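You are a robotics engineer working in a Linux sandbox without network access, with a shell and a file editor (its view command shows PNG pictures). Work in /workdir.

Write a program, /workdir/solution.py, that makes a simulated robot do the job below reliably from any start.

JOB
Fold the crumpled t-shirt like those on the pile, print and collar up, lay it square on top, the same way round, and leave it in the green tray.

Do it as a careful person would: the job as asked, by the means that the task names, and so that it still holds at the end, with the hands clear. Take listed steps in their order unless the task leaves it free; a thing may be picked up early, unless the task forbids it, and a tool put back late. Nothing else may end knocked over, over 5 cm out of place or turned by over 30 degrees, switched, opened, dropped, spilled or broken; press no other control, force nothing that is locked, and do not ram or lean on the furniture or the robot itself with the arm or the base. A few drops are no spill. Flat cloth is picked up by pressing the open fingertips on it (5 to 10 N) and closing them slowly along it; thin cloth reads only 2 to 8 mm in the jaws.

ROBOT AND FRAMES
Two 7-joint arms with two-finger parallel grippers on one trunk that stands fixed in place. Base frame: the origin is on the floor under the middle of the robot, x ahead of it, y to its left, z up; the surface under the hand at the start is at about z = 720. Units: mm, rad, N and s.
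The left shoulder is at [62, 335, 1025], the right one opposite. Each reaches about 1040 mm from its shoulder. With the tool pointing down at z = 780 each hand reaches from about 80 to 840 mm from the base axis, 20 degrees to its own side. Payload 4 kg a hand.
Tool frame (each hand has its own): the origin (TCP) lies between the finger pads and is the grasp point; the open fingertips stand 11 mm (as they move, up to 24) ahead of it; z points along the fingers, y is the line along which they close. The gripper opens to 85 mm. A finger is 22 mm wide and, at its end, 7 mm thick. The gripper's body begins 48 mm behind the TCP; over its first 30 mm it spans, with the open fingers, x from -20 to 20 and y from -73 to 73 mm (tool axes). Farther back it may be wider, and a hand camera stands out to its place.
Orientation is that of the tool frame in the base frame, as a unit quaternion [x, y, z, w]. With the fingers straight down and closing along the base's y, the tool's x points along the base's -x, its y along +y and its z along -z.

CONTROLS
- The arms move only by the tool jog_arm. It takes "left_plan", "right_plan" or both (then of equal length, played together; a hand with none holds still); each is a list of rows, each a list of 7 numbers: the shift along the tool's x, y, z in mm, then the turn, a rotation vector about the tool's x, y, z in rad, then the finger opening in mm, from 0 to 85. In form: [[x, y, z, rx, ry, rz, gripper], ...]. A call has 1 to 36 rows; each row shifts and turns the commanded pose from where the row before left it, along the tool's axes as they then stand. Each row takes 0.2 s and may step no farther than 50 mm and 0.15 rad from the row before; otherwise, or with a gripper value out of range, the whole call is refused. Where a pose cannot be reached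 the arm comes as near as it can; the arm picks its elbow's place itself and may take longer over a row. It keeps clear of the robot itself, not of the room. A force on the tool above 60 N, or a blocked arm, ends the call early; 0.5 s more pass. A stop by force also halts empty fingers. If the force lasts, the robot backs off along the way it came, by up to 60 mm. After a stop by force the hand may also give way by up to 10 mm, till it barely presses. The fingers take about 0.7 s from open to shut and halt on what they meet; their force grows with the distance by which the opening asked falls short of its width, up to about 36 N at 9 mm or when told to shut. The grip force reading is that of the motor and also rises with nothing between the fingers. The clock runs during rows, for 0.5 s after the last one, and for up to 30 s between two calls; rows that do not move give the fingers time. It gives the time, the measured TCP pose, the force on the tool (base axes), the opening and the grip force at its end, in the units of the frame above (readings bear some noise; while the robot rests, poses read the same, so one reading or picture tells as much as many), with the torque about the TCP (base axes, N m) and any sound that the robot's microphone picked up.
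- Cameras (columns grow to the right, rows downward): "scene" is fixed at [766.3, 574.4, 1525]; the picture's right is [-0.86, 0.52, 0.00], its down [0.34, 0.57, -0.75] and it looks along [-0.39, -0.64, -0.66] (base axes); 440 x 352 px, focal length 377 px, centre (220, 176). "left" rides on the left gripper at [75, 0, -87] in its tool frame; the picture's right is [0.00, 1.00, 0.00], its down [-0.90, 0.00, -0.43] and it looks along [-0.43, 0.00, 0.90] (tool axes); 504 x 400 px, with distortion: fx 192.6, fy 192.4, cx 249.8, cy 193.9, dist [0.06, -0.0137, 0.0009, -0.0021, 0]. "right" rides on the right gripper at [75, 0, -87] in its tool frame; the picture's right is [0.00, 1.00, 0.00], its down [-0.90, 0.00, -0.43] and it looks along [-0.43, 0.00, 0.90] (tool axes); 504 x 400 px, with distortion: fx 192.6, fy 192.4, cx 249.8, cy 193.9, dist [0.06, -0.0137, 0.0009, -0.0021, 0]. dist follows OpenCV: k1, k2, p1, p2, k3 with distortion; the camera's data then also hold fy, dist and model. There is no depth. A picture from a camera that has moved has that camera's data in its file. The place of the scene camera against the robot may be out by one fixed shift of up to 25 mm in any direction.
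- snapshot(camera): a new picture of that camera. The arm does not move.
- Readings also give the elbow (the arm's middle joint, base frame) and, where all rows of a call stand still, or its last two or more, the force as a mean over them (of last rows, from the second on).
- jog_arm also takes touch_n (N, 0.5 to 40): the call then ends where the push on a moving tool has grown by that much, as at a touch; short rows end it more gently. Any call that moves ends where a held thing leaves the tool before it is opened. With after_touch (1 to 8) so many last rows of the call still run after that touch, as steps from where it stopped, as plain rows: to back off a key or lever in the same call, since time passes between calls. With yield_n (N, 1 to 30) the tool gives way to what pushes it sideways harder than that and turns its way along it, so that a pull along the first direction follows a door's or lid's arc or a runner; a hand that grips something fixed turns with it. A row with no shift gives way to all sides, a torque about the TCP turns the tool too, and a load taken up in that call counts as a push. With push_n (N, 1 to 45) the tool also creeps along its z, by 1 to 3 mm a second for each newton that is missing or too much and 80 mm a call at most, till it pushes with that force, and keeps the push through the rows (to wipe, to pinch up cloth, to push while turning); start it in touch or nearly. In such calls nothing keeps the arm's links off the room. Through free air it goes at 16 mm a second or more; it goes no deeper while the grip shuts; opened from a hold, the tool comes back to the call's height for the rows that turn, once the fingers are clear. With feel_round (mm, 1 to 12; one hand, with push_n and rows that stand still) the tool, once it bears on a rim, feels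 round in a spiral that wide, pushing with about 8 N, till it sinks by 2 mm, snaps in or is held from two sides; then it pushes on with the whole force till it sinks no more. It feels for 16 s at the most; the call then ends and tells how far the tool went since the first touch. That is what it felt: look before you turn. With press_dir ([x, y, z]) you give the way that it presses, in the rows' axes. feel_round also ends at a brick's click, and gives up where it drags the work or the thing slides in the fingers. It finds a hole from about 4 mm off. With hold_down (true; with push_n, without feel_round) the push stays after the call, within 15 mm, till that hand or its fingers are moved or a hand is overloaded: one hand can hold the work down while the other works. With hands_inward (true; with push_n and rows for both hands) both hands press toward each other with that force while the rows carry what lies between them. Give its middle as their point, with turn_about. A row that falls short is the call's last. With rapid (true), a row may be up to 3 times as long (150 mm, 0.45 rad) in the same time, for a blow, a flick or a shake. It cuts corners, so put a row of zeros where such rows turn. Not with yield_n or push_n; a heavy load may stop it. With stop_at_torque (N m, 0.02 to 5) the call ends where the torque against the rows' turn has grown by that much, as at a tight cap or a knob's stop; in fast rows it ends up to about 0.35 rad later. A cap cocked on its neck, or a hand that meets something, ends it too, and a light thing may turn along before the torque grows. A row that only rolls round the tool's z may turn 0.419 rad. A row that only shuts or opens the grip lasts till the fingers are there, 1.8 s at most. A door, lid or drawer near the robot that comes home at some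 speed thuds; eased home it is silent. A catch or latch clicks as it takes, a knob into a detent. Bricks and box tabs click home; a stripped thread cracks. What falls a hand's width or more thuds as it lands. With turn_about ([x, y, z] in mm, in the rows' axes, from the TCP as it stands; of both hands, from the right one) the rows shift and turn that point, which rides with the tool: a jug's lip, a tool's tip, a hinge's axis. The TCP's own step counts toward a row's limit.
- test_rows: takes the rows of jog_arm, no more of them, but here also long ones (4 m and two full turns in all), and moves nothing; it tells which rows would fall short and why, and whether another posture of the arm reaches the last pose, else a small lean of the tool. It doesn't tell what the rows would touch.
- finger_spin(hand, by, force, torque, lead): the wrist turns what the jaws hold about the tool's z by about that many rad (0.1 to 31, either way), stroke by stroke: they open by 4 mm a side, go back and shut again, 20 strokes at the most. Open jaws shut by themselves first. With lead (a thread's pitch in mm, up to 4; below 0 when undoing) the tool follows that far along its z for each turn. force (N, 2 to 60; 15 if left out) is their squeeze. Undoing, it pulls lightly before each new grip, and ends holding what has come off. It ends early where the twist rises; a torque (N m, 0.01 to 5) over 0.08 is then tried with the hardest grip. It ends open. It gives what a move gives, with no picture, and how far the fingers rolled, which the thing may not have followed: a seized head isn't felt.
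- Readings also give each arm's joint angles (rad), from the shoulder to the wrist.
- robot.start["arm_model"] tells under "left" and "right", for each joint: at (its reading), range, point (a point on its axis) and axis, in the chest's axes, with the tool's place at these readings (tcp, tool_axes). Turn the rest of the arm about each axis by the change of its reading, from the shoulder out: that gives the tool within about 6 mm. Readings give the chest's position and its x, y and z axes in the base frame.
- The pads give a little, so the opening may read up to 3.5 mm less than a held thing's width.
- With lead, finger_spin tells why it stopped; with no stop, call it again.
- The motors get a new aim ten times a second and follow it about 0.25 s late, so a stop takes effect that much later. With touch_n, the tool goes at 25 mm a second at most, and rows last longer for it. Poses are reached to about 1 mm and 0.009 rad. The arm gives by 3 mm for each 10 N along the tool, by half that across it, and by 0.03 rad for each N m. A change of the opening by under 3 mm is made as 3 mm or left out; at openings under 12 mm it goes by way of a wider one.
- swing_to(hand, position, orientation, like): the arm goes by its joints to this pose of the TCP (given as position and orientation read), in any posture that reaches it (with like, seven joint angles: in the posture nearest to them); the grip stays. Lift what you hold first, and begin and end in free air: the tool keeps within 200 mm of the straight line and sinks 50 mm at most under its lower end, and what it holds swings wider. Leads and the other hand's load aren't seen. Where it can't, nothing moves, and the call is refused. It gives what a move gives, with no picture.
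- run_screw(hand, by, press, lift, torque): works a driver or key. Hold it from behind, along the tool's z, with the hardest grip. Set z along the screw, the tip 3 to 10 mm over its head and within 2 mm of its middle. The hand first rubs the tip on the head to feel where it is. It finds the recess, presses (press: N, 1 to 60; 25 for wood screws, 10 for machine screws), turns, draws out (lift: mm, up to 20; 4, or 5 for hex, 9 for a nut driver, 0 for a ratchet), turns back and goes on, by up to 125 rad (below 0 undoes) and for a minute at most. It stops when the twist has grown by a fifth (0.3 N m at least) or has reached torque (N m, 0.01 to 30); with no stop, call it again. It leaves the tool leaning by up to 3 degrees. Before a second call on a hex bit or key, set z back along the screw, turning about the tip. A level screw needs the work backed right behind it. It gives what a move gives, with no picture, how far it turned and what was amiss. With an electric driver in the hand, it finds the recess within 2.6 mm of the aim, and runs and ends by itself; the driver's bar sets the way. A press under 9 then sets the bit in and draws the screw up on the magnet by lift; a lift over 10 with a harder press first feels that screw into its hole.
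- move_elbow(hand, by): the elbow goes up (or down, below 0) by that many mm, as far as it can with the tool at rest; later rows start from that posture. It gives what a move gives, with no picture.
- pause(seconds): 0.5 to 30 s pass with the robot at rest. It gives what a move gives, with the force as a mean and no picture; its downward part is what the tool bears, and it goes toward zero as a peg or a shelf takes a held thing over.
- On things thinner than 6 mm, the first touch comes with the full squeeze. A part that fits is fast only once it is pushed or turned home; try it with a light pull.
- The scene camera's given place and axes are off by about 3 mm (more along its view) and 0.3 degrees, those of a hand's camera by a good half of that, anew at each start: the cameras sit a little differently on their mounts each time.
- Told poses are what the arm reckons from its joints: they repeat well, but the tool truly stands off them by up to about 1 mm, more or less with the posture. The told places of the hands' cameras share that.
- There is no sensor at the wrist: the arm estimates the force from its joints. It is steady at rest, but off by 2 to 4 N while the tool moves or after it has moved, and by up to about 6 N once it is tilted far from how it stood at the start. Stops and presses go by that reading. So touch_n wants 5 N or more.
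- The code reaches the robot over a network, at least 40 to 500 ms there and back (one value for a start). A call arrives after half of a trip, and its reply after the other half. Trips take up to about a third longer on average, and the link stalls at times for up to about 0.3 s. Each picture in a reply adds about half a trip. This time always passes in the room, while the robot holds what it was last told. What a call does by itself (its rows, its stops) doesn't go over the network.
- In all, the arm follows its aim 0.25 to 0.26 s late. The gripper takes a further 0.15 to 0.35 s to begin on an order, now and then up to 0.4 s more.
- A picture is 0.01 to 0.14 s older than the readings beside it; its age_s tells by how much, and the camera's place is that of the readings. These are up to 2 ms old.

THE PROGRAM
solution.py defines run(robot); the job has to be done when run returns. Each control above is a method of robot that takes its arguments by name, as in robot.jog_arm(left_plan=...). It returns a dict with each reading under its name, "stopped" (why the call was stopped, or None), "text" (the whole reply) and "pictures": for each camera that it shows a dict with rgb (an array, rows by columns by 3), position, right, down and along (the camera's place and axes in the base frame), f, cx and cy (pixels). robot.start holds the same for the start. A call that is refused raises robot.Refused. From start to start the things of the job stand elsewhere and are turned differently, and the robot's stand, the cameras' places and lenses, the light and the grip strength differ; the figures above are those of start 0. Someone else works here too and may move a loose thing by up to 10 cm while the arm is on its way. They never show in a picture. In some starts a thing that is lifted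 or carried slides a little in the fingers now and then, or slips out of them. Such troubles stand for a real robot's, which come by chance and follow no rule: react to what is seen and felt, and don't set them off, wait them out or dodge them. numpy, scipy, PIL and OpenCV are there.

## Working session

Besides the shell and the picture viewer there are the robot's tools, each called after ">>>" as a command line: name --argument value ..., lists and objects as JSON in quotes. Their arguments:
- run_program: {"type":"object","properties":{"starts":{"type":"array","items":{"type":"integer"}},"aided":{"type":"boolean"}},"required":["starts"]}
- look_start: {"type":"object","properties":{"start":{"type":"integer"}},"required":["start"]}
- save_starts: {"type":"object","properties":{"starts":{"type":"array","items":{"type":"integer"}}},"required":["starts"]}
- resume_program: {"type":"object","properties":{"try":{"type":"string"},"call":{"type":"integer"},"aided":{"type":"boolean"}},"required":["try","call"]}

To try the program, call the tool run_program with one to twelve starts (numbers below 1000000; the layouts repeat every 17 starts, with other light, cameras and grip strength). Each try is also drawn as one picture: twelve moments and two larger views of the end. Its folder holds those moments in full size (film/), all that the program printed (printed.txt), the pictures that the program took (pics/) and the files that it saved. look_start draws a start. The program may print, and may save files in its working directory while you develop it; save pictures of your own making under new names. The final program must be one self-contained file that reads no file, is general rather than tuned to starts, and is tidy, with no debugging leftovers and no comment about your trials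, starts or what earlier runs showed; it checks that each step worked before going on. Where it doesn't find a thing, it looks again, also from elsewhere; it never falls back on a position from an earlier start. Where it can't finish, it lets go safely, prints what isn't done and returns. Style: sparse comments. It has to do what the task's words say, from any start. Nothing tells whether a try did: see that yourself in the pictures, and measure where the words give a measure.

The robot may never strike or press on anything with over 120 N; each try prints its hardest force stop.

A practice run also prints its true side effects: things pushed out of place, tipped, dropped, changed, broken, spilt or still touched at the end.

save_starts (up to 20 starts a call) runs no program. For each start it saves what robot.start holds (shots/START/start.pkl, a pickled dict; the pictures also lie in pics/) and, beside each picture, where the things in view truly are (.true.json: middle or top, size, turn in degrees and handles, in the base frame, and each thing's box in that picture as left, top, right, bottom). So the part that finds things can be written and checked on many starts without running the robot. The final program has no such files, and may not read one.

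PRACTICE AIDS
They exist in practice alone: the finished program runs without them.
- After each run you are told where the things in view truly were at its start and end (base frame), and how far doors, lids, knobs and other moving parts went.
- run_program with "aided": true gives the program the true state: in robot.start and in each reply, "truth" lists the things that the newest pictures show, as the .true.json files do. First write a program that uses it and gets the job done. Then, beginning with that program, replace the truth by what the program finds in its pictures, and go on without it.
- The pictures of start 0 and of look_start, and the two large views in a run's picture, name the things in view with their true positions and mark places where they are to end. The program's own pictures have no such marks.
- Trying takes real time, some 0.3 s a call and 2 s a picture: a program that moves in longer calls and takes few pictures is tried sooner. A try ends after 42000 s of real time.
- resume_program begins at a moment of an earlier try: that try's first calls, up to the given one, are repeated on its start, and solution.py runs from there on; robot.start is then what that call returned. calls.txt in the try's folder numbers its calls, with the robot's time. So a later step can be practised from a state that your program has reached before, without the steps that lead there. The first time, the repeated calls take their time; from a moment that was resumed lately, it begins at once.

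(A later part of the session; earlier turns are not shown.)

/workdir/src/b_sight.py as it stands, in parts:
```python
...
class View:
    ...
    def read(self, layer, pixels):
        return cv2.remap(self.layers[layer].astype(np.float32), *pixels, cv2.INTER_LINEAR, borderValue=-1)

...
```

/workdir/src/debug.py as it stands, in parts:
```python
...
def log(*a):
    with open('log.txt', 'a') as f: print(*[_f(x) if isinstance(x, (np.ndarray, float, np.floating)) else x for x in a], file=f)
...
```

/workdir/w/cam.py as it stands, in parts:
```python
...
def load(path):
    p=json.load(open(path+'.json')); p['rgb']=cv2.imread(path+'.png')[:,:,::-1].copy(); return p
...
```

```bash
cd /workdir && for s in 86 87 88 90 94 97 98 99 101; do echo "=== $s"; grep -E '^(VARIANT|MOVE|SHIRT|BUNDLE|TOP|HEAP|TROUBLE|pile )' runs/011_start$s/log.txt | awk '/^SHIRT/{printf "[%s fl%s wr%s a%d bar%s] ",$2,$7,$9,$11/1000,($13=="None"?"-":"+");next} /^MOVE/{printf "%s ",$2;next} {print ""; printf "%s ",$0}' ; echo; done | cut -c1-900
```

```text
=== 86

VARIANT {'fail': None} 
pile 736 -160 2.99 187 167 762 9 -0.15 tip [0.38 fl203 wr21 a50 bar-] ends [0.69 fl103 wr34 a94 bar-] hem [0.90 fl12 wr3.25 a115 bar-] 
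BUNDLE 469 130 1.62 187 183 12 0.86 
pile 667 -419 2.98 187 169 762 10 -0.68 
pile 406 -209 2.58 183 167 764 11 -0.22 
BUNDLE 469 130 1.62 186 183 12 1.24 
TOP 790 776 794 -2.87 2.82 187 186 8.63 0.71 0.02 
=== 87

VARIANT {'fail': 'the first side'} 
pile 675 -719 2.34 191 171 758 10 -0.52 tip [0.40 fl192 wr41 a48 bar-] ends [0.83 fl186 wr127 a84 bar+] shoulders [0.75 fl15 wr4.56 a108 bar-] hem 
TROUBLE a move ended early: out of reach [0.52 fl322 wr23 a28 bar-] tip [0.45 fl249 wr45 a53 bar-] ends [0.56 fl233 wr142 a65 bar-] shoulders [0.69 fl69 wr22 a101 bar+] shoulders [0.42 fl83 wr23 a85 bar-] ends 
TROUBLE the shirt does not come to lie flat [0.49 fl171 wr37 a72 bar-] ends [0.68 fl112 wr34 a91 bar-] hem [1.00 fl12 wr8.22 a114 bar+] shoulders [0.52 fl71 wr24 a93 bar-] hem 
TROUBLE a move ended early: out of reach [0.51 fl298 wr19 a36 bar-] shoulders [0.48 fl222 wr29 a55 bar+] shoulders [0.50 fl65 wr21 a92 bar-] ends [0.42 fl147 wr33 a70 bar-] tip [0.52 fl239 wr198 a48 bar-] shoulders 
TROUBLE the shirt does not come to lie flat [0.41 fl130 wr32 a75 bar-] tip [0.46 fl253 wr199 a50 bar-] shoulders [0.55 fl58 wr28 a103 bar-] shoulders [0.78 fl17 wr7.92 a111 bar-] 
TROUBLE FORCED the first side fold is crooked [0.66 fl58 wr30 a93 bar-] ends [0.42 fl151 wr32 a70 bar-] tip [0.47 fl226 wr29 a46 bar-] ends [0.59 fl216 wr155 a71 bar-] shoulders [0.73 fl17 wr8.79 a107 bar-] 
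BUNDLE 517 -24 1.44 189 193 17 -11 
pile 676 -718 2.34 194 174 752 11 0.41 
pile 392 -340 1.06 186 169 762 9 1.14 
BUNDLE 518 -24 1.45 191 193 16 -11 
TOP 782 772 792 -2.22 4.44 191 219 4.65 -4.37 -0.09 
TROUBLE the shirt does not lie neatly on the pile 
HEAP 770 778 pile [0.48 fl214 wr119 a35 bar-] tip [0.39 fl194 wr18 a45 bar-] ends [0.54 fl153 wr121 a73 bar-] hem [0.68 fl25 wr30 a104 bar-] shoulders [0.70 fl18 wr8.59 a106 bar-] 
BUNDLE 480 -20 1.36 184 182 8.20 -10 
pile 677 -721 2.32 185 166 766 10 -0.19 
pile 396 -369 1.04 184 169 764 9 -0.44 
BUNDLE 480 -20 1.37 186 183 8.01 -10 
TOP 786 772 794 1.21 1.12 191 209 -4.63 -2.39 0.04 
=== 88

VARIANT {'fail': 'the shirt does not lie'} 
pile 623 207 -1.96 185 172 766 9 -0.58 tip [0.38 fl251 wr83 a56 bar-] ends [0.80 fl174 wr33 a88 bar+] shoulders [0.74 fl13 wr8.37 a104 bar-] hem [0.87 fl12 wr5.33 a114 bar-] 
BUNDLE 452 -157 -1.51 186 186 12 -6.91 
pile 693 346 -1.98 184 171 766 9 -0.99 
pile 448 185 -1.61 185 171 766 9 -1.66 
BUNDLE 453 -157 -1.52 187 185 12 -7.19 
TOP 790 780 800 -0.88 16 184 216 7.45 -1.98 0.05 
TROUBLE FORCED the shirt does not lie neatly on the pile 
HEAP 784 803 pile [0.49 fl235 wr46 a39 bar-] shoulders [0.48 fl179 wr34 a55 bar-] hem [1.02 fl8.99 wr11 a115 bar+] shoulders [0.67 fl21 wr14 a107 bar-] shoulders [0.72 fl21 wr23 a108 bar-] hem [0.89 fl8.99 wr3.32 a115 bar-] 
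BUNDLE 451 -158 -1.57 188 194 4.92 -11 
pile 693 349 -1.95 184 171 766 9 -0.57 
pile 447 185 -1.57 185 170 766 9 -1.52 
BUNDLE 451 -158 -1.57 188 194 4.96 -11 
TOP 794 778 802 -1.62 2.97 186 204 2.03 -5.81 -0.00 
=== 90

VARIANT {'fail': 'the shirt does not lie'} 
pile 698 -487 0.39 186 171 760 10 0.50 tip [0.37 fl174 wr50 a52 bar-] ends [0.82 fl171 wr115 a89 bar+] shoulders [0.80 fl11 wr12 a110 bar-] hem [0.87 fl12 wr5.08 a113 bar-] 
TROUBLE no print shows on the folded shirt [0.51 fl219 wr26 a33 bar-] tip 
TROUBLE a move ended early: stopped in row 20 (right hand): the held thing left the tool; the commanded pose is now the measured one [0.43 fl285 wr47 a22 bar-] tip [0.41 fl229 wr53 a50 bar-] shoulders [0.56 fl128 wr25 a68 bar+] hem 
TROUBLE a move ended early: out of reach [0.51 fl271 wr27 a39 bar-] tip [0.42 fl195 wr54 a48 bar-] ends [0.44 fl211 wr158 a58 bar-] tip [0.41 fl141 wr51 a64 bar-] ends [0.43 fl198 wr164 a61 bar-] tip 
TROUBLE the shirt does not come to lie flat [0.37 fl183 wr25 a50 bar-] ends [0.50 fl207 wr165 a65 bar-] tip [0.54 fl221 wr263 a54 bar-] shoulders [0.44 fl178 wr18 a72 bar-] shoulders [0.42 fl172 wr27 a67 bar-] shoulders [0.53 fl129 wr23 a75 bar-] hem [0.52 fl113 wr28 a77 bar-] hem [0.47 fl109 wr32 a80 bar-] tip [0.37 fl163 wr31 a49 bar-] ends 
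TROUBLE the shirt does not come to lie flat [0.53 fl232 wr161 a64 bar-] shoulders [0.42 fl172 wr20 a63 bar-] ends [0.61 fl195 wr150 a79 bar-] shoulders [0.79 fl15 wr3.62 a109 bar-] hem [0.85 fl12 wr3.42 a113 bar-] 
BUNDLE 543 19 1.44 176 181 15 -1.53 
pile 700 -487 0.39 185 170 762 8.50 0.42 
pile 416 -291 1.17 185 171 760 9 -0.17 
BUNDLE 543 18 1.45 177 181 15 -1.57 
TOP 788 780 794 5.03 1.56 186 198 16 3.51 -0.00 
TROUBLE FORCED the shirt does not lie neatly on the pile 
HEAP 781 794 pile [0.49 fl264 wr56 a39 bar-] tip [0.40 fl266 wr168 a43 bar-] ends [0.57 fl155 wr36 a74 bar-] hem [0.64 fl23 wr10 a106 bar-] 
BUNDLE 544 29 1.34 185 188 17 -1.32 
pile 697 -479 0.39 199 182 740 9 -0.17 
pile 406 -288 1.18 184 171 762 9 -0.27 
BUNDLE 544 29 1.34 186 187 17 -1.43 
TOP 788 776 792 -0.49 4.43 182 202 11 -1.36 -0.03 
=== 94

VARIANT {'fail': None} 
pile 571 -417 -0.28 189 169 762 8.60 0.23 tip [0.56 fl273 wr73 a45 bar-] shoulders [0.36 fl131 wr30 a56 bar-] tip [0.40 fl225 wr38 a43 bar-] ends [0.58 fl225 wr153 a72 bar+] shoulders [0.81 fl11 wr7.99 a110 bar-] hem [0.90 fl13 wr2.55 a118 bar-] 
BUNDLE 574 140 1.53 187 189 9 14 
pile 571 -418 -0.27 188 168 764 8.18 0.52 
pile 451 -156 0.11 186 168 762 7.93 0.06 
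BUNDLE 575 140 1.53 189 189 10 15 
TOP 786 778 794 3.75 3.05 187 211 5.26 15 0.06 
TROUBLE the shirt does not lie neatly on the pile 
HEAP 776 788 pile [0.42 fl237 wr131 a42 bar-] tip [0.31 fl191 wr35 a45 bar-] ends [0.74 fl195 wr141 a78 bar+] shoulders [0.81 fl14 wr7.49 a112 bar-] hem [0.91 fl13 wr2.67 a118 bar-] 
BUNDLE 568 134 1.57 184 180 7.41 8.80 
pile 570 -417 -0.29 190 169 762 8.39 0.11 
pile 444 -181 0.12 187 168 762 8.08 0.47 
BUNDLE 568 134 1.57 184 180 7.50 8.99 
TOP 792 774 800 0.91 2.99 187 192 -2.61 7.03 0.04 
=== 97

VARIANT {'fail': 'the shirt does not lie'} 
pile 638 -614 -2.08 187 175 756 9 0.15 tip [0.39 fl196 wr48 a47 bar-] ends [0.73 fl183 wr55 a84 bar+] shoulders [0.75 fl17 wr13 a109 bar-] hem [0.91 fl13 wr3.47 a115 bar-] 
BUNDLE 469 103 1.65 188 186 0.02 -3.75 
pile 638 -617 -2.08 183 171 764 9 -0.16 
pile 413 -206 2.93 185 167 762 11 0.08 
BUNDLE 470 103 1.63 190 186 0.06 -3.39 
TOP 794 774 796 -3.31 -2.75 181 188 -4.39 2.59 0.05 
TROUBLE FORCED the shirt does not lie neatly on the pile 
HEAP 776 796 pile 
TROUBLE a move ended early: out of reach [0.47 fl275 wr33 a30 bar-] tip [0.49 fl209 wr258 a51 bar+] shoulders [0.47 fl143 wr95 a59 bar-] hem [0.50 fl93 wr37 a91 bar-] shoulders [0.71 fl12 wr6.71 a105 bar-] hem [0.90 fl9 wr3.28 a115 bar-] 
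BUNDLE 471 105 1.65 190 178 15 -3.03 
pile 639 -609 -2.08 192 180 748 10 0.06 
pile 408 -206 2.96 183 165 764 11 -0.37 
BUNDLE 471 105 1.65 190 179 15 -3.52 
TOP 786 782 798 -2.24 12 185 201 8.52 1.80 -0.02 
TROUBLE the shirt does not lie neatly on the pile 
HEAP 786 797 pile 
TROUBLE a move ended early: out of reach [0.45 fl284 wr154 a24 bar-] tip [0.47 fl247 wr59 a38 bar-] tip [0.46 fl218 wr29 a44 bar-] tip [0.39 fl184 wr44 a45 bar-] ends [0.49 fl230 wr140 a45 bar-] tip [0.38 fl146 wr27 a55 bar-] ends [0.60 fl185 wr133 a82 bar-] shoulders [0.93 fl9 wr4.14 a117 bar-] 
BUNDLE 476 82 1.55 182 180 -10 -0.94 
pile 639 -614 -2.09 183 171 764 9 -0.36 
pile 412 -227 2.95 183 165 764 11 -0.28 
BUNDLE 476 82 1.55 182 182 -10 -1.72 
TOP 788 776 796 -4.07 -4.95 187 191 -7.02 -0.38 0.02 
=== 98

VARIANT {'fail': 'the second side'} 
pile 653 -395 0.44 184 170 764 9 -0.45 tip [0.39 fl243 wr60 a47 bar-] ends [0.47 fl208 wr133 a69 bar-] tip [0.38 fl188 wr29 a44 bar-] ends [0.45 fl203 wr126 a70 bar-] tip [0.44 fl193 wr50 a56 bar-] ends [0.60 fl209 wr149 a73 bar-] shoulders [0.84 fl6.19 wr5.83 a110 bar-] hem [0.92 fl7.40 wr3.25 a115 bar-] 
TROUBLE FORCED the second side fold is crooked [0.49 fl111 wr27 a68 bar-] ends [0.63 fl139 wr33 a71 bar-] tip [0.42 fl193 wr41 a56 bar-] ends [0.67 fl135 wr26 a86 bar-] hem [0.84 fl11 wr3.59 a111 bar-] 
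BUNDLE 642 173 1.63 178 178 31 0.43 
pile 653 -392 0.43 191 176 754 8.44 -0.85 
pile 556 -147 1.25 184 170 764 8.92 0.17 
BUNDLE 641 173 1.64 179 177 31 -0.32 
TOP 792 780 798 4.59 -6.66 188 188 26 -1.62 0.01 
=== 99

VARIANT {'fail': None} 
pile 556 -378 1.77 185 172 760 10 -0.11 tip [0.40 fl209 wr28 a50 bar-] ends [0.65 fl115 wr25 a89 bar-] hem [0.79 fl11 wr2.76 a112 bar-] 
BUNDLE 466 181 1.61 183 180 8.66 -0.31 
pile 557 -378 1.77 186 172 760 10 -0.14 
pile 434 -188 1.38 184 172 760 8.85 -0.30 
BUNDLE 466 180 1.61 184 180 9 -0.45 
TOP 790 770 794 0.43 1.00 182 187 0.28 2.33 0.02 
=== 101

VARIANT {'fail': 'the folded shirt'} 
pile 609 -463 1.21 184 173 764 10 -0.96 tip [0.42 fl188 wr31 a52 bar-] ends [0.84 fl175 wr39 a89 bar+] shoulders [0.79 fl10 wr10 a109 bar-] hem [0.91 fl13 wr2.36 a116 bar-] 
BUNDLE 494 123 1.55 181 180 5.44 3.22 
TROUBLE FORCED the folded shirt is not like those on the pile [0.52 fl213 wr41 a32 bar+] tip [0.41 fl216 wr33 a58 bar-] ends [0.59 fl203 wr137 a74 bar-] shoulders [0.87 fl7.54 wr3.14 a114 bar-] 
BUNDLE 502 104 1.57 188 192 5.59 6.27 
pile 610 -462 1.21 185 174 764 9 -0.55 
pile 398 -233 1.63 185 170 762 9 0.13 
BUNDLE 500 103 1.61 188 191 6.68 4.66 
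TOP 788 772 798 -6.36 3.09 184 209 -6.78 2.58 -0.04 
TROUBLE the shirt does not lie neatly on the pile 
HEAP 772 789 pile [0.50 fl288 wr45 a36 bar-] tip [0.46 fl237 wr148 a45 bar-] shoulders [0.48 fl135 wr19 a85 bar-] shoulders [0.84 fl10 wr20 a109 bar-] hem [0.94 fl7.70 wr3.72 a118 bar-] 
TROUBLE the shirt slipped from the fingers [0.51 fl223 wr160 a31 bar-] tip [0.43 fl227 wr61 a48 bar-] ends [0.66 fl201 wr155 a71 bar+] shoulders [0.80 fl12 wr4.76 a109 bar-] 
BUNDLE 486 99 1.62 179 175 16 2.76 
pile 608 -466 1.22 185 174 764 9 -0.45 
pile 393 -236 1.57 184 170 764 10 -0.70 
BUNDLE 485 99 1.63 183 174 16 1.78 
TOP 792 778 796 -2.03 2.06 180 186 8.88 8.55 -0.00 
```

View /workdir/runs/011_start100/film.png

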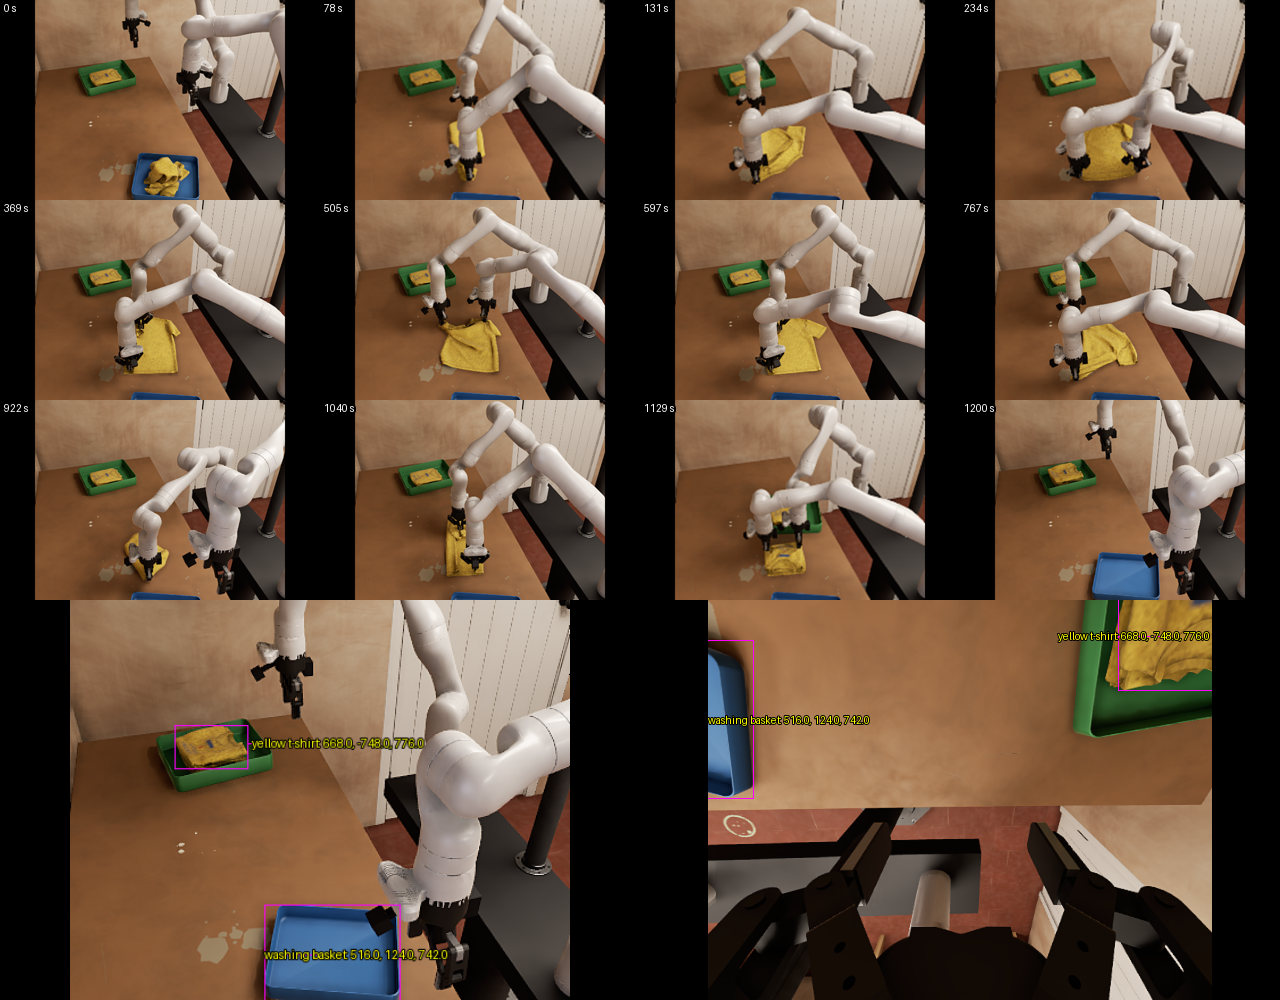

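```bash
cd /workdir && ls old old/v3; grep -n "VARIANT" -r old/v3/*.py | head -20; for d in runs/010_*; do echo "== $d"; grep -E '^(VARIANT|BUNDLE|TOP|TROUBLE|carried)' $d/log.txt | tail -7 | tr '\n' ';' | cut -c1-420; grep VARIANT $d/log.txt; done; grep -m3 truth runs/011_start86/log.txt; grep truth runs/011_start86/log.txt | tail -3
```

```text
old:
v1
v2
v3
v4

old/v3:
solution.py
src
747:    end, face = VARIANT['end'], VARIANT['face']
1097:        self.spread(grips, [out if shirt.bar is None else -out], [collar * VARIANT['face'] * self.way], hang, 6)
1170:        face = VARIANT['face']
1173:        self.carry(grips, [(fold_path(grips, goals, TABLE + 20, VARIANT['arch']), 0)])
1191:        return self.see_bundle(shirt.place((-100 * VARIANT['face'], 0)), -VARIANT['face'] * shirt.way)
1198:        box, grips, options = Box(self.bins['tray']), bundle.grips(VARIANT['end'], VARIANT['bite']), []
1199:        for cost, centre, turn in docks(self.table, self.bins, bundle.mask, angle_of(self.pile.way) - angle_of(VARIANT['face'] * bundle.way)):
1217:        grips = bundle.grips(VARIANT['end'], VARIANT['bite'])
1254:VARIANT = {}
1260:    VARIANT.update(end=(1, 1, -1)[n % 3], face=(1, -1)[n % 2], arch=0.3); VARIANT['bite'] = 36 if VARIANT['end'] > 0 else 30
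1261:    log('VARIANT', VARIANT)
== runs/010_start68
carried 3.10 1.90;carried 2.80 4.00;carried 1.90 1.90;carried 3.10 2.80;BUNDLE 460 97 1.63 189 181 None;BUNDLE 459 97 1.63 189 180 None;carried 4.70 7.10;
VARIANT {'end': -1, 'face': -1, 'arch': 0.3, 'bite': 30}
== runs/010_start69
carried 2.80 3.20;carried 2.40 4.40;carried 2.00 2.40;carried 3.20 3.20;BUNDLE 474 131 1.54 193 186 None;BUNDLE 474 130 1.57 192 184 None;carried 4.00 3.20;
VARIANT {'end': 1, 'face': -1, 'arch': 0.3, 'bite': 36}
== runs/010_start70
carried 3.20 2.30;carried 2.30 3.60;carried 2.00 2.30;carried 3.20 3.60;BUNDLE 505 -16 1.39 192 196 None;BUNDLE 505 -16 1.39 192 197 None;carried 4.00 2.90;
VARIANT {'end': 1, 'face': -1, 'arch': 0.3, 'bite': 36}
== runs/010_start71
carried 2.80 2.40;carried 2.40 2.80;carried 2.40 4.00;carried 2.80 2.40;BUNDLE 446 -142 -1.55 185 182 10 0.93;BUNDLE 446 -142 -1.55 185 183 10 0.52;carried 6.00 3.60;
VARIANT {'end': 1, 'face': 1, 'arch': 0.3, 'bite': 36}
== runs/010_start73
carried 2.80 2.30;carried 2.30 3.70;carried 2.30 5.30;carried 3.20 3.20;BUNDLE 522 11 1.38 189 178 None;BUNDLE 522 11 1.38 190 178 None;carried 3.70 3.70;
VARIANT {'end': 1, 'face': -1, 'arch': 0.3, 'bite': 36}
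== runs/010_start74
carried 3.20 2.40;carried 2.40 3.60;carried 3.20 4.10;carried 3.20 3.60;BUNDLE 549 160 1.58 184 186 17 0.74;BUNDLE 551 160 1.58 184 186 17 2.48;carried 4.80 4.30;
VARIANT {'end': 1, 'face': 1, 'arch': 0.3, 'bite': 36}
== runs/010_start76
carried 2.30 3.00;carried 2.30 1.90;carried 2.30 4.20;carried 4.20 1.90;BUNDLE 500 117 1.63 190 184 16 9;BUNDLE 500 115 1.63 191 183 17 9;carried 6.50 6.80;
VARIANT {'end': -1, 'face': 1, 'arch': 0.3, 'bite': 30}
== runs/010_start78
carried 1.60 3.20;carried 2.40 3.50;carried 3.20 4.80;carried 2.90 4.50;BUNDLE 572 114 1.60 190 188 23 16;BUNDLE 572 113 1.59 187 187 23 16;carried 4.50 3.50;
VARIANT {'end': 1, 'face': 1, 'arch': 0.3, 'bite': 36}
== runs/010_start79
carried 3.20 2.60;carried 1.90 3.20;carried 2.60 3.20;carried 3.20 3.20;BUNDLE 483 110 1.66 192 189 16 5.27;BUNDLE 482 109 1.66 194 189 16 5.03;carried 5.80 4.80;
VARIANT {'end': -1, 'face': 1, 'arch': 0.3, 'bite': 30}
== runs/010_start80
carried 3.00 1.90;carried 1.90 3.70;carried 2.20 3.30;carried 3.30 3.30;BUNDLE 466 89 1.53 178 193 None;BUNDLE 466 87 1.57 181 192 None;carried 6.70 6.70;
VARIANT {'end': -1, 'face': -1, 'arch': 0.3, 'bite': 30}
== runs/010_start81
carried 2.80 2.40;carried 2.80 6.40;carried 2.40 4.00;carried 2.80 4.00;BUNDLE 637 182 1.57 184 178 10 -17;BUNDLE 637 181 1.57 186 178 10 -17;carried 4.00 5.60;
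VARIANT {'end': 1, 'face': 1, 'arch': 0.3, 'bite': 36}
== runs/010_start83
carried 2.90 1.60;carried 2.40 4.30;carried 2.90 3.60;carried 3.60 3.60;BUNDLE 565 -5.21 1.40 189 173 None;BUNDLE 565 -5.90 1.40 190 173 None;carried 4.00 4.00;
VARIANT {'end': 1, 'face': -1, 'arch': 0.3, 'bite': 36}
  truth centre=376 440 755 corners=352 540 726 265 416 730 416 340 726 465 487 731 top_z=830 own_corners=383 339 729 411 428 725 458 497 730 279 421 725 lies_open=0.23 neck=361 538 730
  truth centre=477 35 731 corners=468 227 729 448 -195 736 450 -195 728 585 166 733 top_z=755 own_corners=381 71 722 499 143 721 475 202 742 460 -181 727 lies_open=0.42 neck=495 31 738
  truth centre=477 35 731 corners=466 228 729 440 -177 726 458 -205 727 585 166 732 top_z=756 own_corners=381 70 722 499 143 721 473 202 742 458 -182 730 lies_open=0.43 neck=495 32 739
  truth centre=412 -215 777 corners=392 -85 771 292 -256 778 424 -324 774 519 -171 785 top_z=802 own_corners=321 -194 774 367 -121 774 380 -217 780 391 -255 773 lies_open=0.28 neck=334 -166 773
  truth centre=413 -215 776 corners=391 -86 767 292 -255 778 440 -332 781 535 -183 778 top_z=795 own_corners=321 -194 774 367 -121 774 379 -217 779 391 -255 773 lies_open=0.30 neck=334 -165 773
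  truth centre=745 -162 776 corners=674 -51 767 648 -246 778 814 -259 781 845 -85 777 top_z=795 own_corners=651 -178 774 665 -92 774 714 -176 779 739 -207 773 lies_open=0.30 neck=652 -146 772
```

```bash
cd /workdir && cat runs/011_start86/printed.txt; cat runs/011_start86/calls.txt | awk '{print}' | cut -c1-80 | sed -n '1,400p' | tail -75; cat w/t15.py w/seq.py
```

```text
65 110.9 s snapshot
66 111.2 s snapshot
67 114.3 s jog_arm
68 115.8 s jog_arm
69 117.5 s jog_arm
70 119.8 s jog_arm
71 119.9 s snapshot
72 122.2 s jog_arm
73 124.8 s jog_arm
74 125.0 s snapshot
75 125.3 s snapshot
76 128.2 s jog_arm
77 132.0 s move_elbow
78 133.9 s jog_arm
79 135.6 s jog_arm
80 137.3 s jog_arm
81 139.0 s jog_arm
82 141.7 s jog_arm
83 141.8 s snapshot
84 144.2 s jog_arm
85 147.1 s jog_arm
86 147.2 s snapshot
87 147.5 s snapshot
88 150.6 s jog_arm
89 150.8 s snapshot
90 152.5 s jog_arm
91 152.7 s snapshot
92 154.6 s jog_arm
93 154.8 s snapshot
94 156.5 s jog_arm
95 156.7 s snapshot
96 159.8 s jog_arm
97 161.9 s jog_arm
98 163.3 s jog_arm
99 166.0 s jog_arm
100 168.6 s jog_arm
101 170.0 s jog_arm
102 170.2 s snapshot
103 172.2 s jog_arm
104 172.3 s snapshot
105 174.3 s jog_arm
106 174.5 s snapshot
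107 176.5 s jog_arm
108 176.7 s snapshot
109 178.4 s jog_arm
110 178.6 s snapshot
111 178.8 s snapshot
112 182.1 s jog_arm
113 183.9 s move_elbow
114 186.3 s jog_arm
115 188.2 s jog_arm
116 189.8 s jog_arm
117 192.2 s jog_arm
118 199.8 s jog_arm
119 200.0 s snapshot
120 202.4 s jog_arm
121 206.1 s jog_arm
122 206.3 s snapshot
123 208.3 s jog_arm
124 208.4 s snapshot
125 208.8 s snapshot
126 210.2 s jog_arm
127 210.4 s snapshot
128 211.8 s jog_arm
129 211.9 s snapshot
130 213.7 s jog_arm
131 215.8 s jog_arm
132 217.0 s jog_arm
133 219.7 s jog_arm
134 221.6 s jog_arm
135 223.2 s jog_arm
136 223.4 s snapshot
137 225.1 s jog_arm
138 225.3 s snapshot
139 228.0 s jog_arm
# zoomed pile before / after views, aligned with the pile (collar up)
import sys; sys.path.insert(0,'/workdir/w')
from seq import *
def aligned(f,c,ang,z,half=135,res=0.6):
    p=load(f[:-4]); v=View(p); n=int(2*half/res); s=(np.arange(n)-n/2+.5)*res
    u=heading(ang); pts=np.array(c,float)-s[:,None,None]*u-s[None,:,None]*left_of(u)
    im=cv2.remap(np.asarray(p['rgb']),*v.pixels(pts,z),cv2.INTER_CUBIC)
    return im
def box(im,l,w,col,res=0.6):
    n=im.shape[0]/2; cv2.rectangle(im,(int(n-w/2/res),int(n-l/2/res)),(int(n+w/2/res),int(n+l/2/res)),col,1); return im
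if __name__=='__main__':
  T=[]
  for run in sys.argv[2:]:
    L=open(f'/workdir/runs/{run}/log.txt').read().split('\n')
    k=[i for i,l in enumerate(L) if l.startswith('STACKED')][0]
    P=[l.split() for l in L[:k] if l.startswith('pile')][-1]
    fs=sorted(glob.glob(f'/workdir/runs/{run}/pics/*.png'))
    sc=[i for i,f in enumerate(fs) if f.endswith('scene.png')][-2]
    c=np.array(P[1:3],float); a=float(P[3])
    for f,z in ((fs[sc-5],764),(fs[sc+1],788),(fs[sc+2],788)):
        im=box(aligned(f,c,a,z),186,172,(255,0,0)); cv2.putText(im,run+' '+os.path.basename(f),(3,14),0,.45,(255,255,255)); T.append(im)
  tile(T,3,sys.argv[1])
# seq.py out cols scale run... : ortho maps of every two-hand look on the cloth
import sys; sys.path.insert(0,'/workdir/w')
from S import *
import re
def looks(run):
    fs=sorted(glob.glob(f'/workdir/runs/{run}/pics/*.png')); out=[]
    for a,b in zip(fs,fs[1:]):
        if a.endswith('left.png') and b.endswith('right.png') and int(os.path.basename(b)[:3])==int(os.path.basename(a)[:3])+1 and int(os.path.basename(a)[:3])>5: out.append((a[:-4],b[:-4]))
    return out
def stage(run):
    for l in open(f'/workdir/runs/{run}/log.txt'):
        if l.startswith('stage'): return np.array([float(x) for x in l.split()[3:5]])
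if __name__=='__main__':
    out,cols,scale=sys.argv[1],int(sys.argv[2]),float(sys.argv[3]); T=[]
    for run in sys.argv[4:]:
        sel=None
        if ':' in run: run,sel=run.split(':'); sel=[int(x) for x in sel.split(',')]
        c=stage(run); L=looks(run)
        for k,(a,b) in enumerate(L):
            if sel is not None and k not in sel and k-len(L) not in sel: continue
            m=rgbmap(load(a),724).astype(float); n=rgbmap(load(b),724).astype(float)
            w=np.clip(0.5+(GRID[...,1]-c[1])/60,0,1)[...,None]
            T.append(crop((m*w+n*(1-w)).astype('u1'),c,270,270,scale,f'{run[4:]} #{k}'))
    tile(T,cols,out)
```

```bash
cd /workdir && cat > w/t21.py <<'EOF'
# true corners of the laid shirt in the pile's frame, for every lay
import sys,re,glob,numpy as np
def nums(s): return np.array([float(x) for x in s.split()])
def parse(l):
    d={k:nums(v) for k,v in re.findall(r'(\w+)=([-\d\. ]+)',l)}
    return d
for run in sys.argv[1:]:
    L=open(run+'/log.txt').read().split('\n'); tp=None; tr=None; B=None
    for i,l in enumerate(L):
        if l.startswith('  truepile'):
            v=[float(x) for x in re.findall(r'-?[\d\.]+',l)]; tp=(np.array(v[:2]),np.radians(v[3]+90))
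        if l.startswith('  truth'): tr=parse(l)
        if l.startswith('pile '): P=nums(l[5:])
        if l.startswith('BUNDLE'):
            B=nums(l[7:]); u=np.array([np.cos(B[2]),np.sin(B[2])]); F=np.array([u,[-u[1],u[0]]])
            c=(tr['corners'].reshape(4,3)[:,:2]-B[:2])@F.T; bc=c[np.argsort(np.arctan2(c[:,1],c[:,0]))]
        if l.startswith('TOP'):
            u=np.array([np.cos(tp[1]),np.sin(tp[1])]); F=np.array([u,[-u[1],u[0]]])
            if u@[np.cos(P[2]),np.sin(P[2])]<0: F=-F
            c=tr['corners'].reshape(4,3); q=(c[:,:2]-tp[0])@F.T; o=np.argsort(np.arctan2(q[:,1],q[:,0]))
            oc=(tr['own_corners'].reshape(4,3)[:,:2]-tp[0])@F.T
            f=lambda a:' '.join('(%4.0f,%4.0f)'%tuple(x) for x in a)
            print(run[-7:],'table',f(bc),'| pile',f(q[o]),'z',*('%.0f'%z for z in c[o,2]),'| neck',f([(tr['neck'][:2]-tp[0])@F.T]),'top',tr['top_z'][0],'|',l[16:], '| mypile',f([(P[:2]-tp[0])@F.T]))
EOF
python3 w/t21.py runs/011_*; grep -h truepile runs/011_start86/log.txt | head -3; cat shots/0/pics/*scene.true.json | python3 -c "import json,sys; d=json.load(sys.stdin); [print(x) for x in (d if isinstance(d,list) else d.get('things',d))]"
```

```text
tart100 table ( -85, -88) (  91, -73) (  93,  91) ( -86,  97) | pile ( -89, -97) (  92, -86) (  84, 103) ( -96,  84) z 777 775 767 776 | neck (  81,  -6) top 798.0 | 0.32 -1.90 189 204 1.11 1.88 0.04 | mypile (  -6,  -2)
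tart101 table ( -91, -95) (  87, -97) (  94,  92) ( -80,  99) | pile ( -94,-102) (  89, -94) (  84,  97) ( -97,  90) z 776 769 774 775 | neck (  83,   3) top 800.0 | -6.36 3.09 184 209 -6.78 2.58 -0.04 | mypile (  -2,  -2)
tart101 table ( -83, -87) (  83, -87) (  86,  88) ( -77,  92) | pile ( -89, -83) (  82, -95) (  97,  77) ( -85,  91) z 769 770 767 780 | neck (  81,  12) top 799.0 | -2.03 2.06 180 186 8.88 8.55 -0.00 | mypile (  -3,  -1)
start86 table ( -91, -89) (  81, -90) (  84,  93) ( -83,  92) | pile ( -96, -96) (  77, -99) (  68,  97) ( -98,  81) z 778 767 778 781 | neck (  82,  -2) top 795.0 | -2.87 2.82 187 186 8.63 0.71 0.02 | mypile (  -2,  -4)
start87 table ( -91, -89) (  62,-100) (  94,  75) ( -79,  99) | pile (-105, -90) (  65,-108) (  98,  86) ( -84, 101) z 784 768 762 773 | neck (  74, -12) top 813.0 | -2.22 4.44 191 219 4.65 -4.37 -0.09 | mypile (  -1,  -3)
start87 table ( -87, -89) (  87, -91) (  92,  93) ( -87,  93) | pile ( -91, -88) (  91, -92) (  97,  92) ( -94,  95) z 775 760 769 776 | neck (  76,   7) top 799.0 | 1.21 1.12 191 209 -4.63 -2.39 0.04 | mypile (  -1,  -2)
start88 table ( -78, -85) (  88, -95) (  87,  83) ( -88,  86) | pile ( -83, -88) (  88, -95) (  90,  89) ( -94,  89) z 786 766 766 787 | neck (  79,   5) top 801.0 | -0.88 16 184 216 7.45 -1.98 0.05 | mypile (  -1,   4)
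start88 table ( -88, -99) (  85, -94) (  82,  93) ( -83,  93) | pile ( -89, -99) (  92, -96) (  82,  88) ( -92,  95) z 777 765 767 777 | neck (  77,  -1) top 799.0 | -1.62 2.97 186 204 2.03 -5.81 -0.00 | mypile (  -1,   3)
start89 table ( -84, -86) (  84, -89) (  85,  85) ( -86,  78) | pile ( -89, -93) (  89, -92) (  76,  91) ( -94,  77) z 779 763 766 780 | neck (  80,   2) top 805.0 | -1.99 -3.48 177 184 4.27 -0.02 0.03 | mypile (  -3,  -2)
start90 table ( -75, -91) (  84, -92) (  87,  91) ( -81,  92) | pile ( -83, -97) (  77,-105) (  74, 102) ( -85,  89) z 772 768 784 774 | neck (  94,   1) top 796.0 | 5.03 1.56 186 198 16 3.51 -0.00 | mypile (  -1,  -4)
start90 table ( -89, -89) (  82, -94) (  71,  98) ( -77,  97) | pile ( -88,-103) (  84,-101) (  88,  90) ( -86,  95) z 768 769 772 776 | neck (  84, -12) top 798.0 | -0.49 4.43 182 202 11 -1.36 -0.03 | mypile (  -2,  -3)
start92 table ( -84, -89) (  90, -80) (  90,  92) ( -78,  90) | pile ( -85, -94) (  93, -97) ( 102,  87) ( -85,  77) z 771 755 757 780 | neck (  91,   1) top 798.0 | 1.54 6.70 184 196 3.79 -3.78 0.01 | mypile (   3,  -5)
start92 table ( -87, -90) (  88, -79) (  85,  94) ( -85,  92) | pile ( -86, -96) (  98, -86) (  87,  93) ( -91,  83) z 781 768 773 780 | neck (  91,  -7) top 802.0 | 2.41 3.97 187 201 6.26 -4.43 -0.02 | mypile (  -1,  -5)
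start92 table ( -94, -81) (  89, -82) (  97,  84) ( -87,  88) | pile ( -93, -85) (  87,-105) ( 105,  71) ( -91,  81) z 784 750 763 779 | neck (  73,   1) top 799.0 | -2.30 -3.97 192 184 -17 -3.18 -0.03 | mypile (   2,  -4)
start94 table ( -81, -88) (  94, -76) (  81,  99) ( -95,  90) | pile ( -78, -88) ( 101, -87) (  92,  98) ( -86,  93) z 779 768 765 782 | neck (  84,  19) top 797.0 | 3.75 3.05 187 211 5.26 15 0.06 | mypile (   4,  -2)
start94 table ( -90, -81) (  90, -81) (  86,  90) ( -91,  92) | pile ( -89, -84) (  97, -84) (  92,  93) ( -94,  86) z 779 773 765 782 | neck (  78,   9) top 800.0 | 0.91 2.99 187 192 -2.61 7.03 0.04 | mypile (   1,  -1)
start97 table ( -84, -94) (  90, -89) (  93,  88) ( -86,  94) | pile ( -87,-100) (  93, -91) (  87,  95) ( -98,  85) z 769 774 763 774 | neck (  72,   8) top 798.0 | -3.31 -2.75 181 188 -4.39 2.59 0.05 | mypile (  -2,  -0)
start97 table ( -89, -83) (  80, -91) (  91,  78) ( -82,  88) | pile ( -88, -89) (  87, -83) (  76, 106) ( -93,  78) z 788 770 763 776 | neck (  82,  -1) top 800.0 | -2.24 12 185 201 8.52 1.80 -0.02 | mypile (  -2,  -1)
start97 table ( -84, -85) (  92, -83) (  96,  87) ( -88,  84) | pile ( -93, -90) (  87, -86) (  89,  79) ( -92,  81) z 781 764 775 784 | neck (  80,  -5) top 800.0 | -4.07 -4.95 187 191 -7.02 -0.38 0.02 | mypile (   0,  -1)
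start98 table ( -86, -88) (  74, -79) (  88,  78) ( -75,  90) | pile ( -87, -93) (  73,-111) (  93,  89) ( -85,  83) z 781 770 785 778 | neck ( 101,   1) top 798.0 | 4.59 -6.66 188 188 26 -1.62 0.01 | mypile (  -1,  -1)
start99 table ( -78, -88) (  93, -87) (  94,  93) ( -81,  95) | pile ( -79, -93) (  99, -92) (  95,  93) ( -93,  89) z 775 771 763 783 | neck (  84,   0) top 796.0 | 0.43 1.00 182 187 0.28 2.33 0.02 | mypile (   1,  -3)
  truepile [734.0, -165.0, 754.0] 80
  truepile [664.0, -423.0, 754.0] 80
  truepile [402.0, -211.0, 754.0] 57
{'name': 'shirt tray', 'top': [645.0, -444.0, 724.0], 'size': [264.0, 314.0], 'yaw': 38.0}
{'name': 'yellow t-shirt', 'centre': [432.0, 206.0, 755.0], 'corners': [[427.0, 309.0, 726.0], [319.0, 203.0, 730.0], [454.0, 100.0, 726.0], [528.0, 236.0, 731.0]], 'top_z': 830.0, 'own_corners': [[421.0, 106.0, 729.0], [464.0, 188.0, 725.0], [523.0, 247.0, 730.0], [333.0, 205.0, 725.0]], 'lies_open': 0.22, 'neck': [435.0, 305.0, 730.0], 'box': [231, 255, 302, 331]}
{'name': 'folded yellow t-shirt', 'centre': [646.0, -452.0, 754.0], 'size': [180.0, 199.0, 20.0], 'yaw': 39.0, 'tilt': 0, 'foot_top_z': [744.0, 765.0], 'box': [55, 146, 126, 187]}
{'name': 'folded yellow t-shirt', 'centre': [654.0, -445.0, 734.0], 'size': [180.0, 199.0, 20.0], 'yaw': 37.0, 'tilt': 0, 'foot_top_z': [721.0, 746.0], 'box': [57, 161, 127, 194]}
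{'name': 'green tray', 'centre': [645.0, -444.0, 750.0], 'size': [270.0, 320.0, 60.0], 'yaw': 38.0, 'tilt': 0, 'foot_top_z': [720.0, 780.0], 'box': [24, 128, 156, 213]}
{'name': 'washing basket', 'centre': [426.0, 208.0, 742.0], 'size': [220.0, 270.0, 45.0], 'yaw': -111.0, 'tilt': 0, 'foot_top_z': [720.0, 765.0], 'box': [207, 242, 341, 349]}
```

```bash
cd /workdir && for s in 100 87 86; do python3 - <<EOF
import re
L=[l for l in open('runs/011_start$s/log.txt') if l.startswith(' . t')]
import numpy as np
a=np.array([[float(x) for x in re.match(r' \. t([\d\.]+) dt([-\d\.]+) r(\d+)',l).groups()] for l in L])
print($s, 'total real',a[:,2].sum(), 'sim',a[-1,0])
for t in range(0,int(a[-1,0]),100):
    m=(a[:,0]>=t)&(a[:,0]<t+100); print(t, round(a[m,2].sum()/a[m,1].sum(),1), end='; ')
print()
EOF
done; grep -n -B3 -A6 "meet the other arm" runs/011_start89/log.txt | cut -c1-260 | head -40
```

```text
100 total real 17866.0 sim 1199.8
0 15.5; 100 19.8; 200 14.2; 300 17.7; 400 15.0; 500 16.4; 600 6.4; 700 14.1; 800 12.6; 900 18.1; 1000 14.3; 1100 14.1; 
87 total real 15289.0 sim 1011.6
0 19.6; 100 17.4; 200 15.6; 300 20.4; 400 12.8; 500 13.3; 600 8.6; 700 15.4; 800 18.5; 900 10.8; 1000 2.8; 
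86 total real 3683.0 sim 228.0
0 15.2; 100 19.3; 200 8.2; 
219-carry ['right', 'left'] -0.69 378 67 720 -3.11 0.00 0.00 0.00 515 72 720 0.03 0.00 0.00 0.00
220- . t166.9 dt4.5 r15 n10 l[379 42 850 -3.11 l0.03 e49 F1,-2,1 w53.5 g0 el182] r[516 47 850 0.03 l0.03 e32 F-1,1,2 w53.5 g0 el115] 
221-  joints -0.03 0.65 -1.13 1.85 0.70 1.09 1.26 | 1.07 0.81 0.73 1.28 -0.54 1.23 -0.27 |
222:    > left hand out of reach, approached as far as the arm can: row 9 (row 9: the arm would meet the other arm; short by 14.0 mm and 0.14 rad)
223-TROUBLE a move ended early: out of reach
224- . t168.2 dt1.3 r4 n1 l[371 75 885 -2.65 l0.03 e0 F1,-2,1 w49.6 g0 el182] r[501 37 877 0.05 l0.02 e0 F-1,1,2 w49.6 g0 el110] 
225-  joints -0.03 0.65 -1.13 1.85 0.70 1.09 1.26 | 1.07 0.81 0.73 1.28 -0.54 1.23 -0.27 |
226- . t169.1 dt0.9 r2 n1 l[371 75 900 -2.65 l0.03 e0 F1,-1,-0 w49.6 g0 el180] r[501 37 900 0.05 l0.02 e0 F0,0,-1 w49.6 g0 el106] 
227-  joints -0.04 0.63 -1.16 1.83 0.68 1.12 1.29 | 1.06 0.78 0.74 1.24 -0.52 1.28 -0.29 |
228-ELBOW left 52
```

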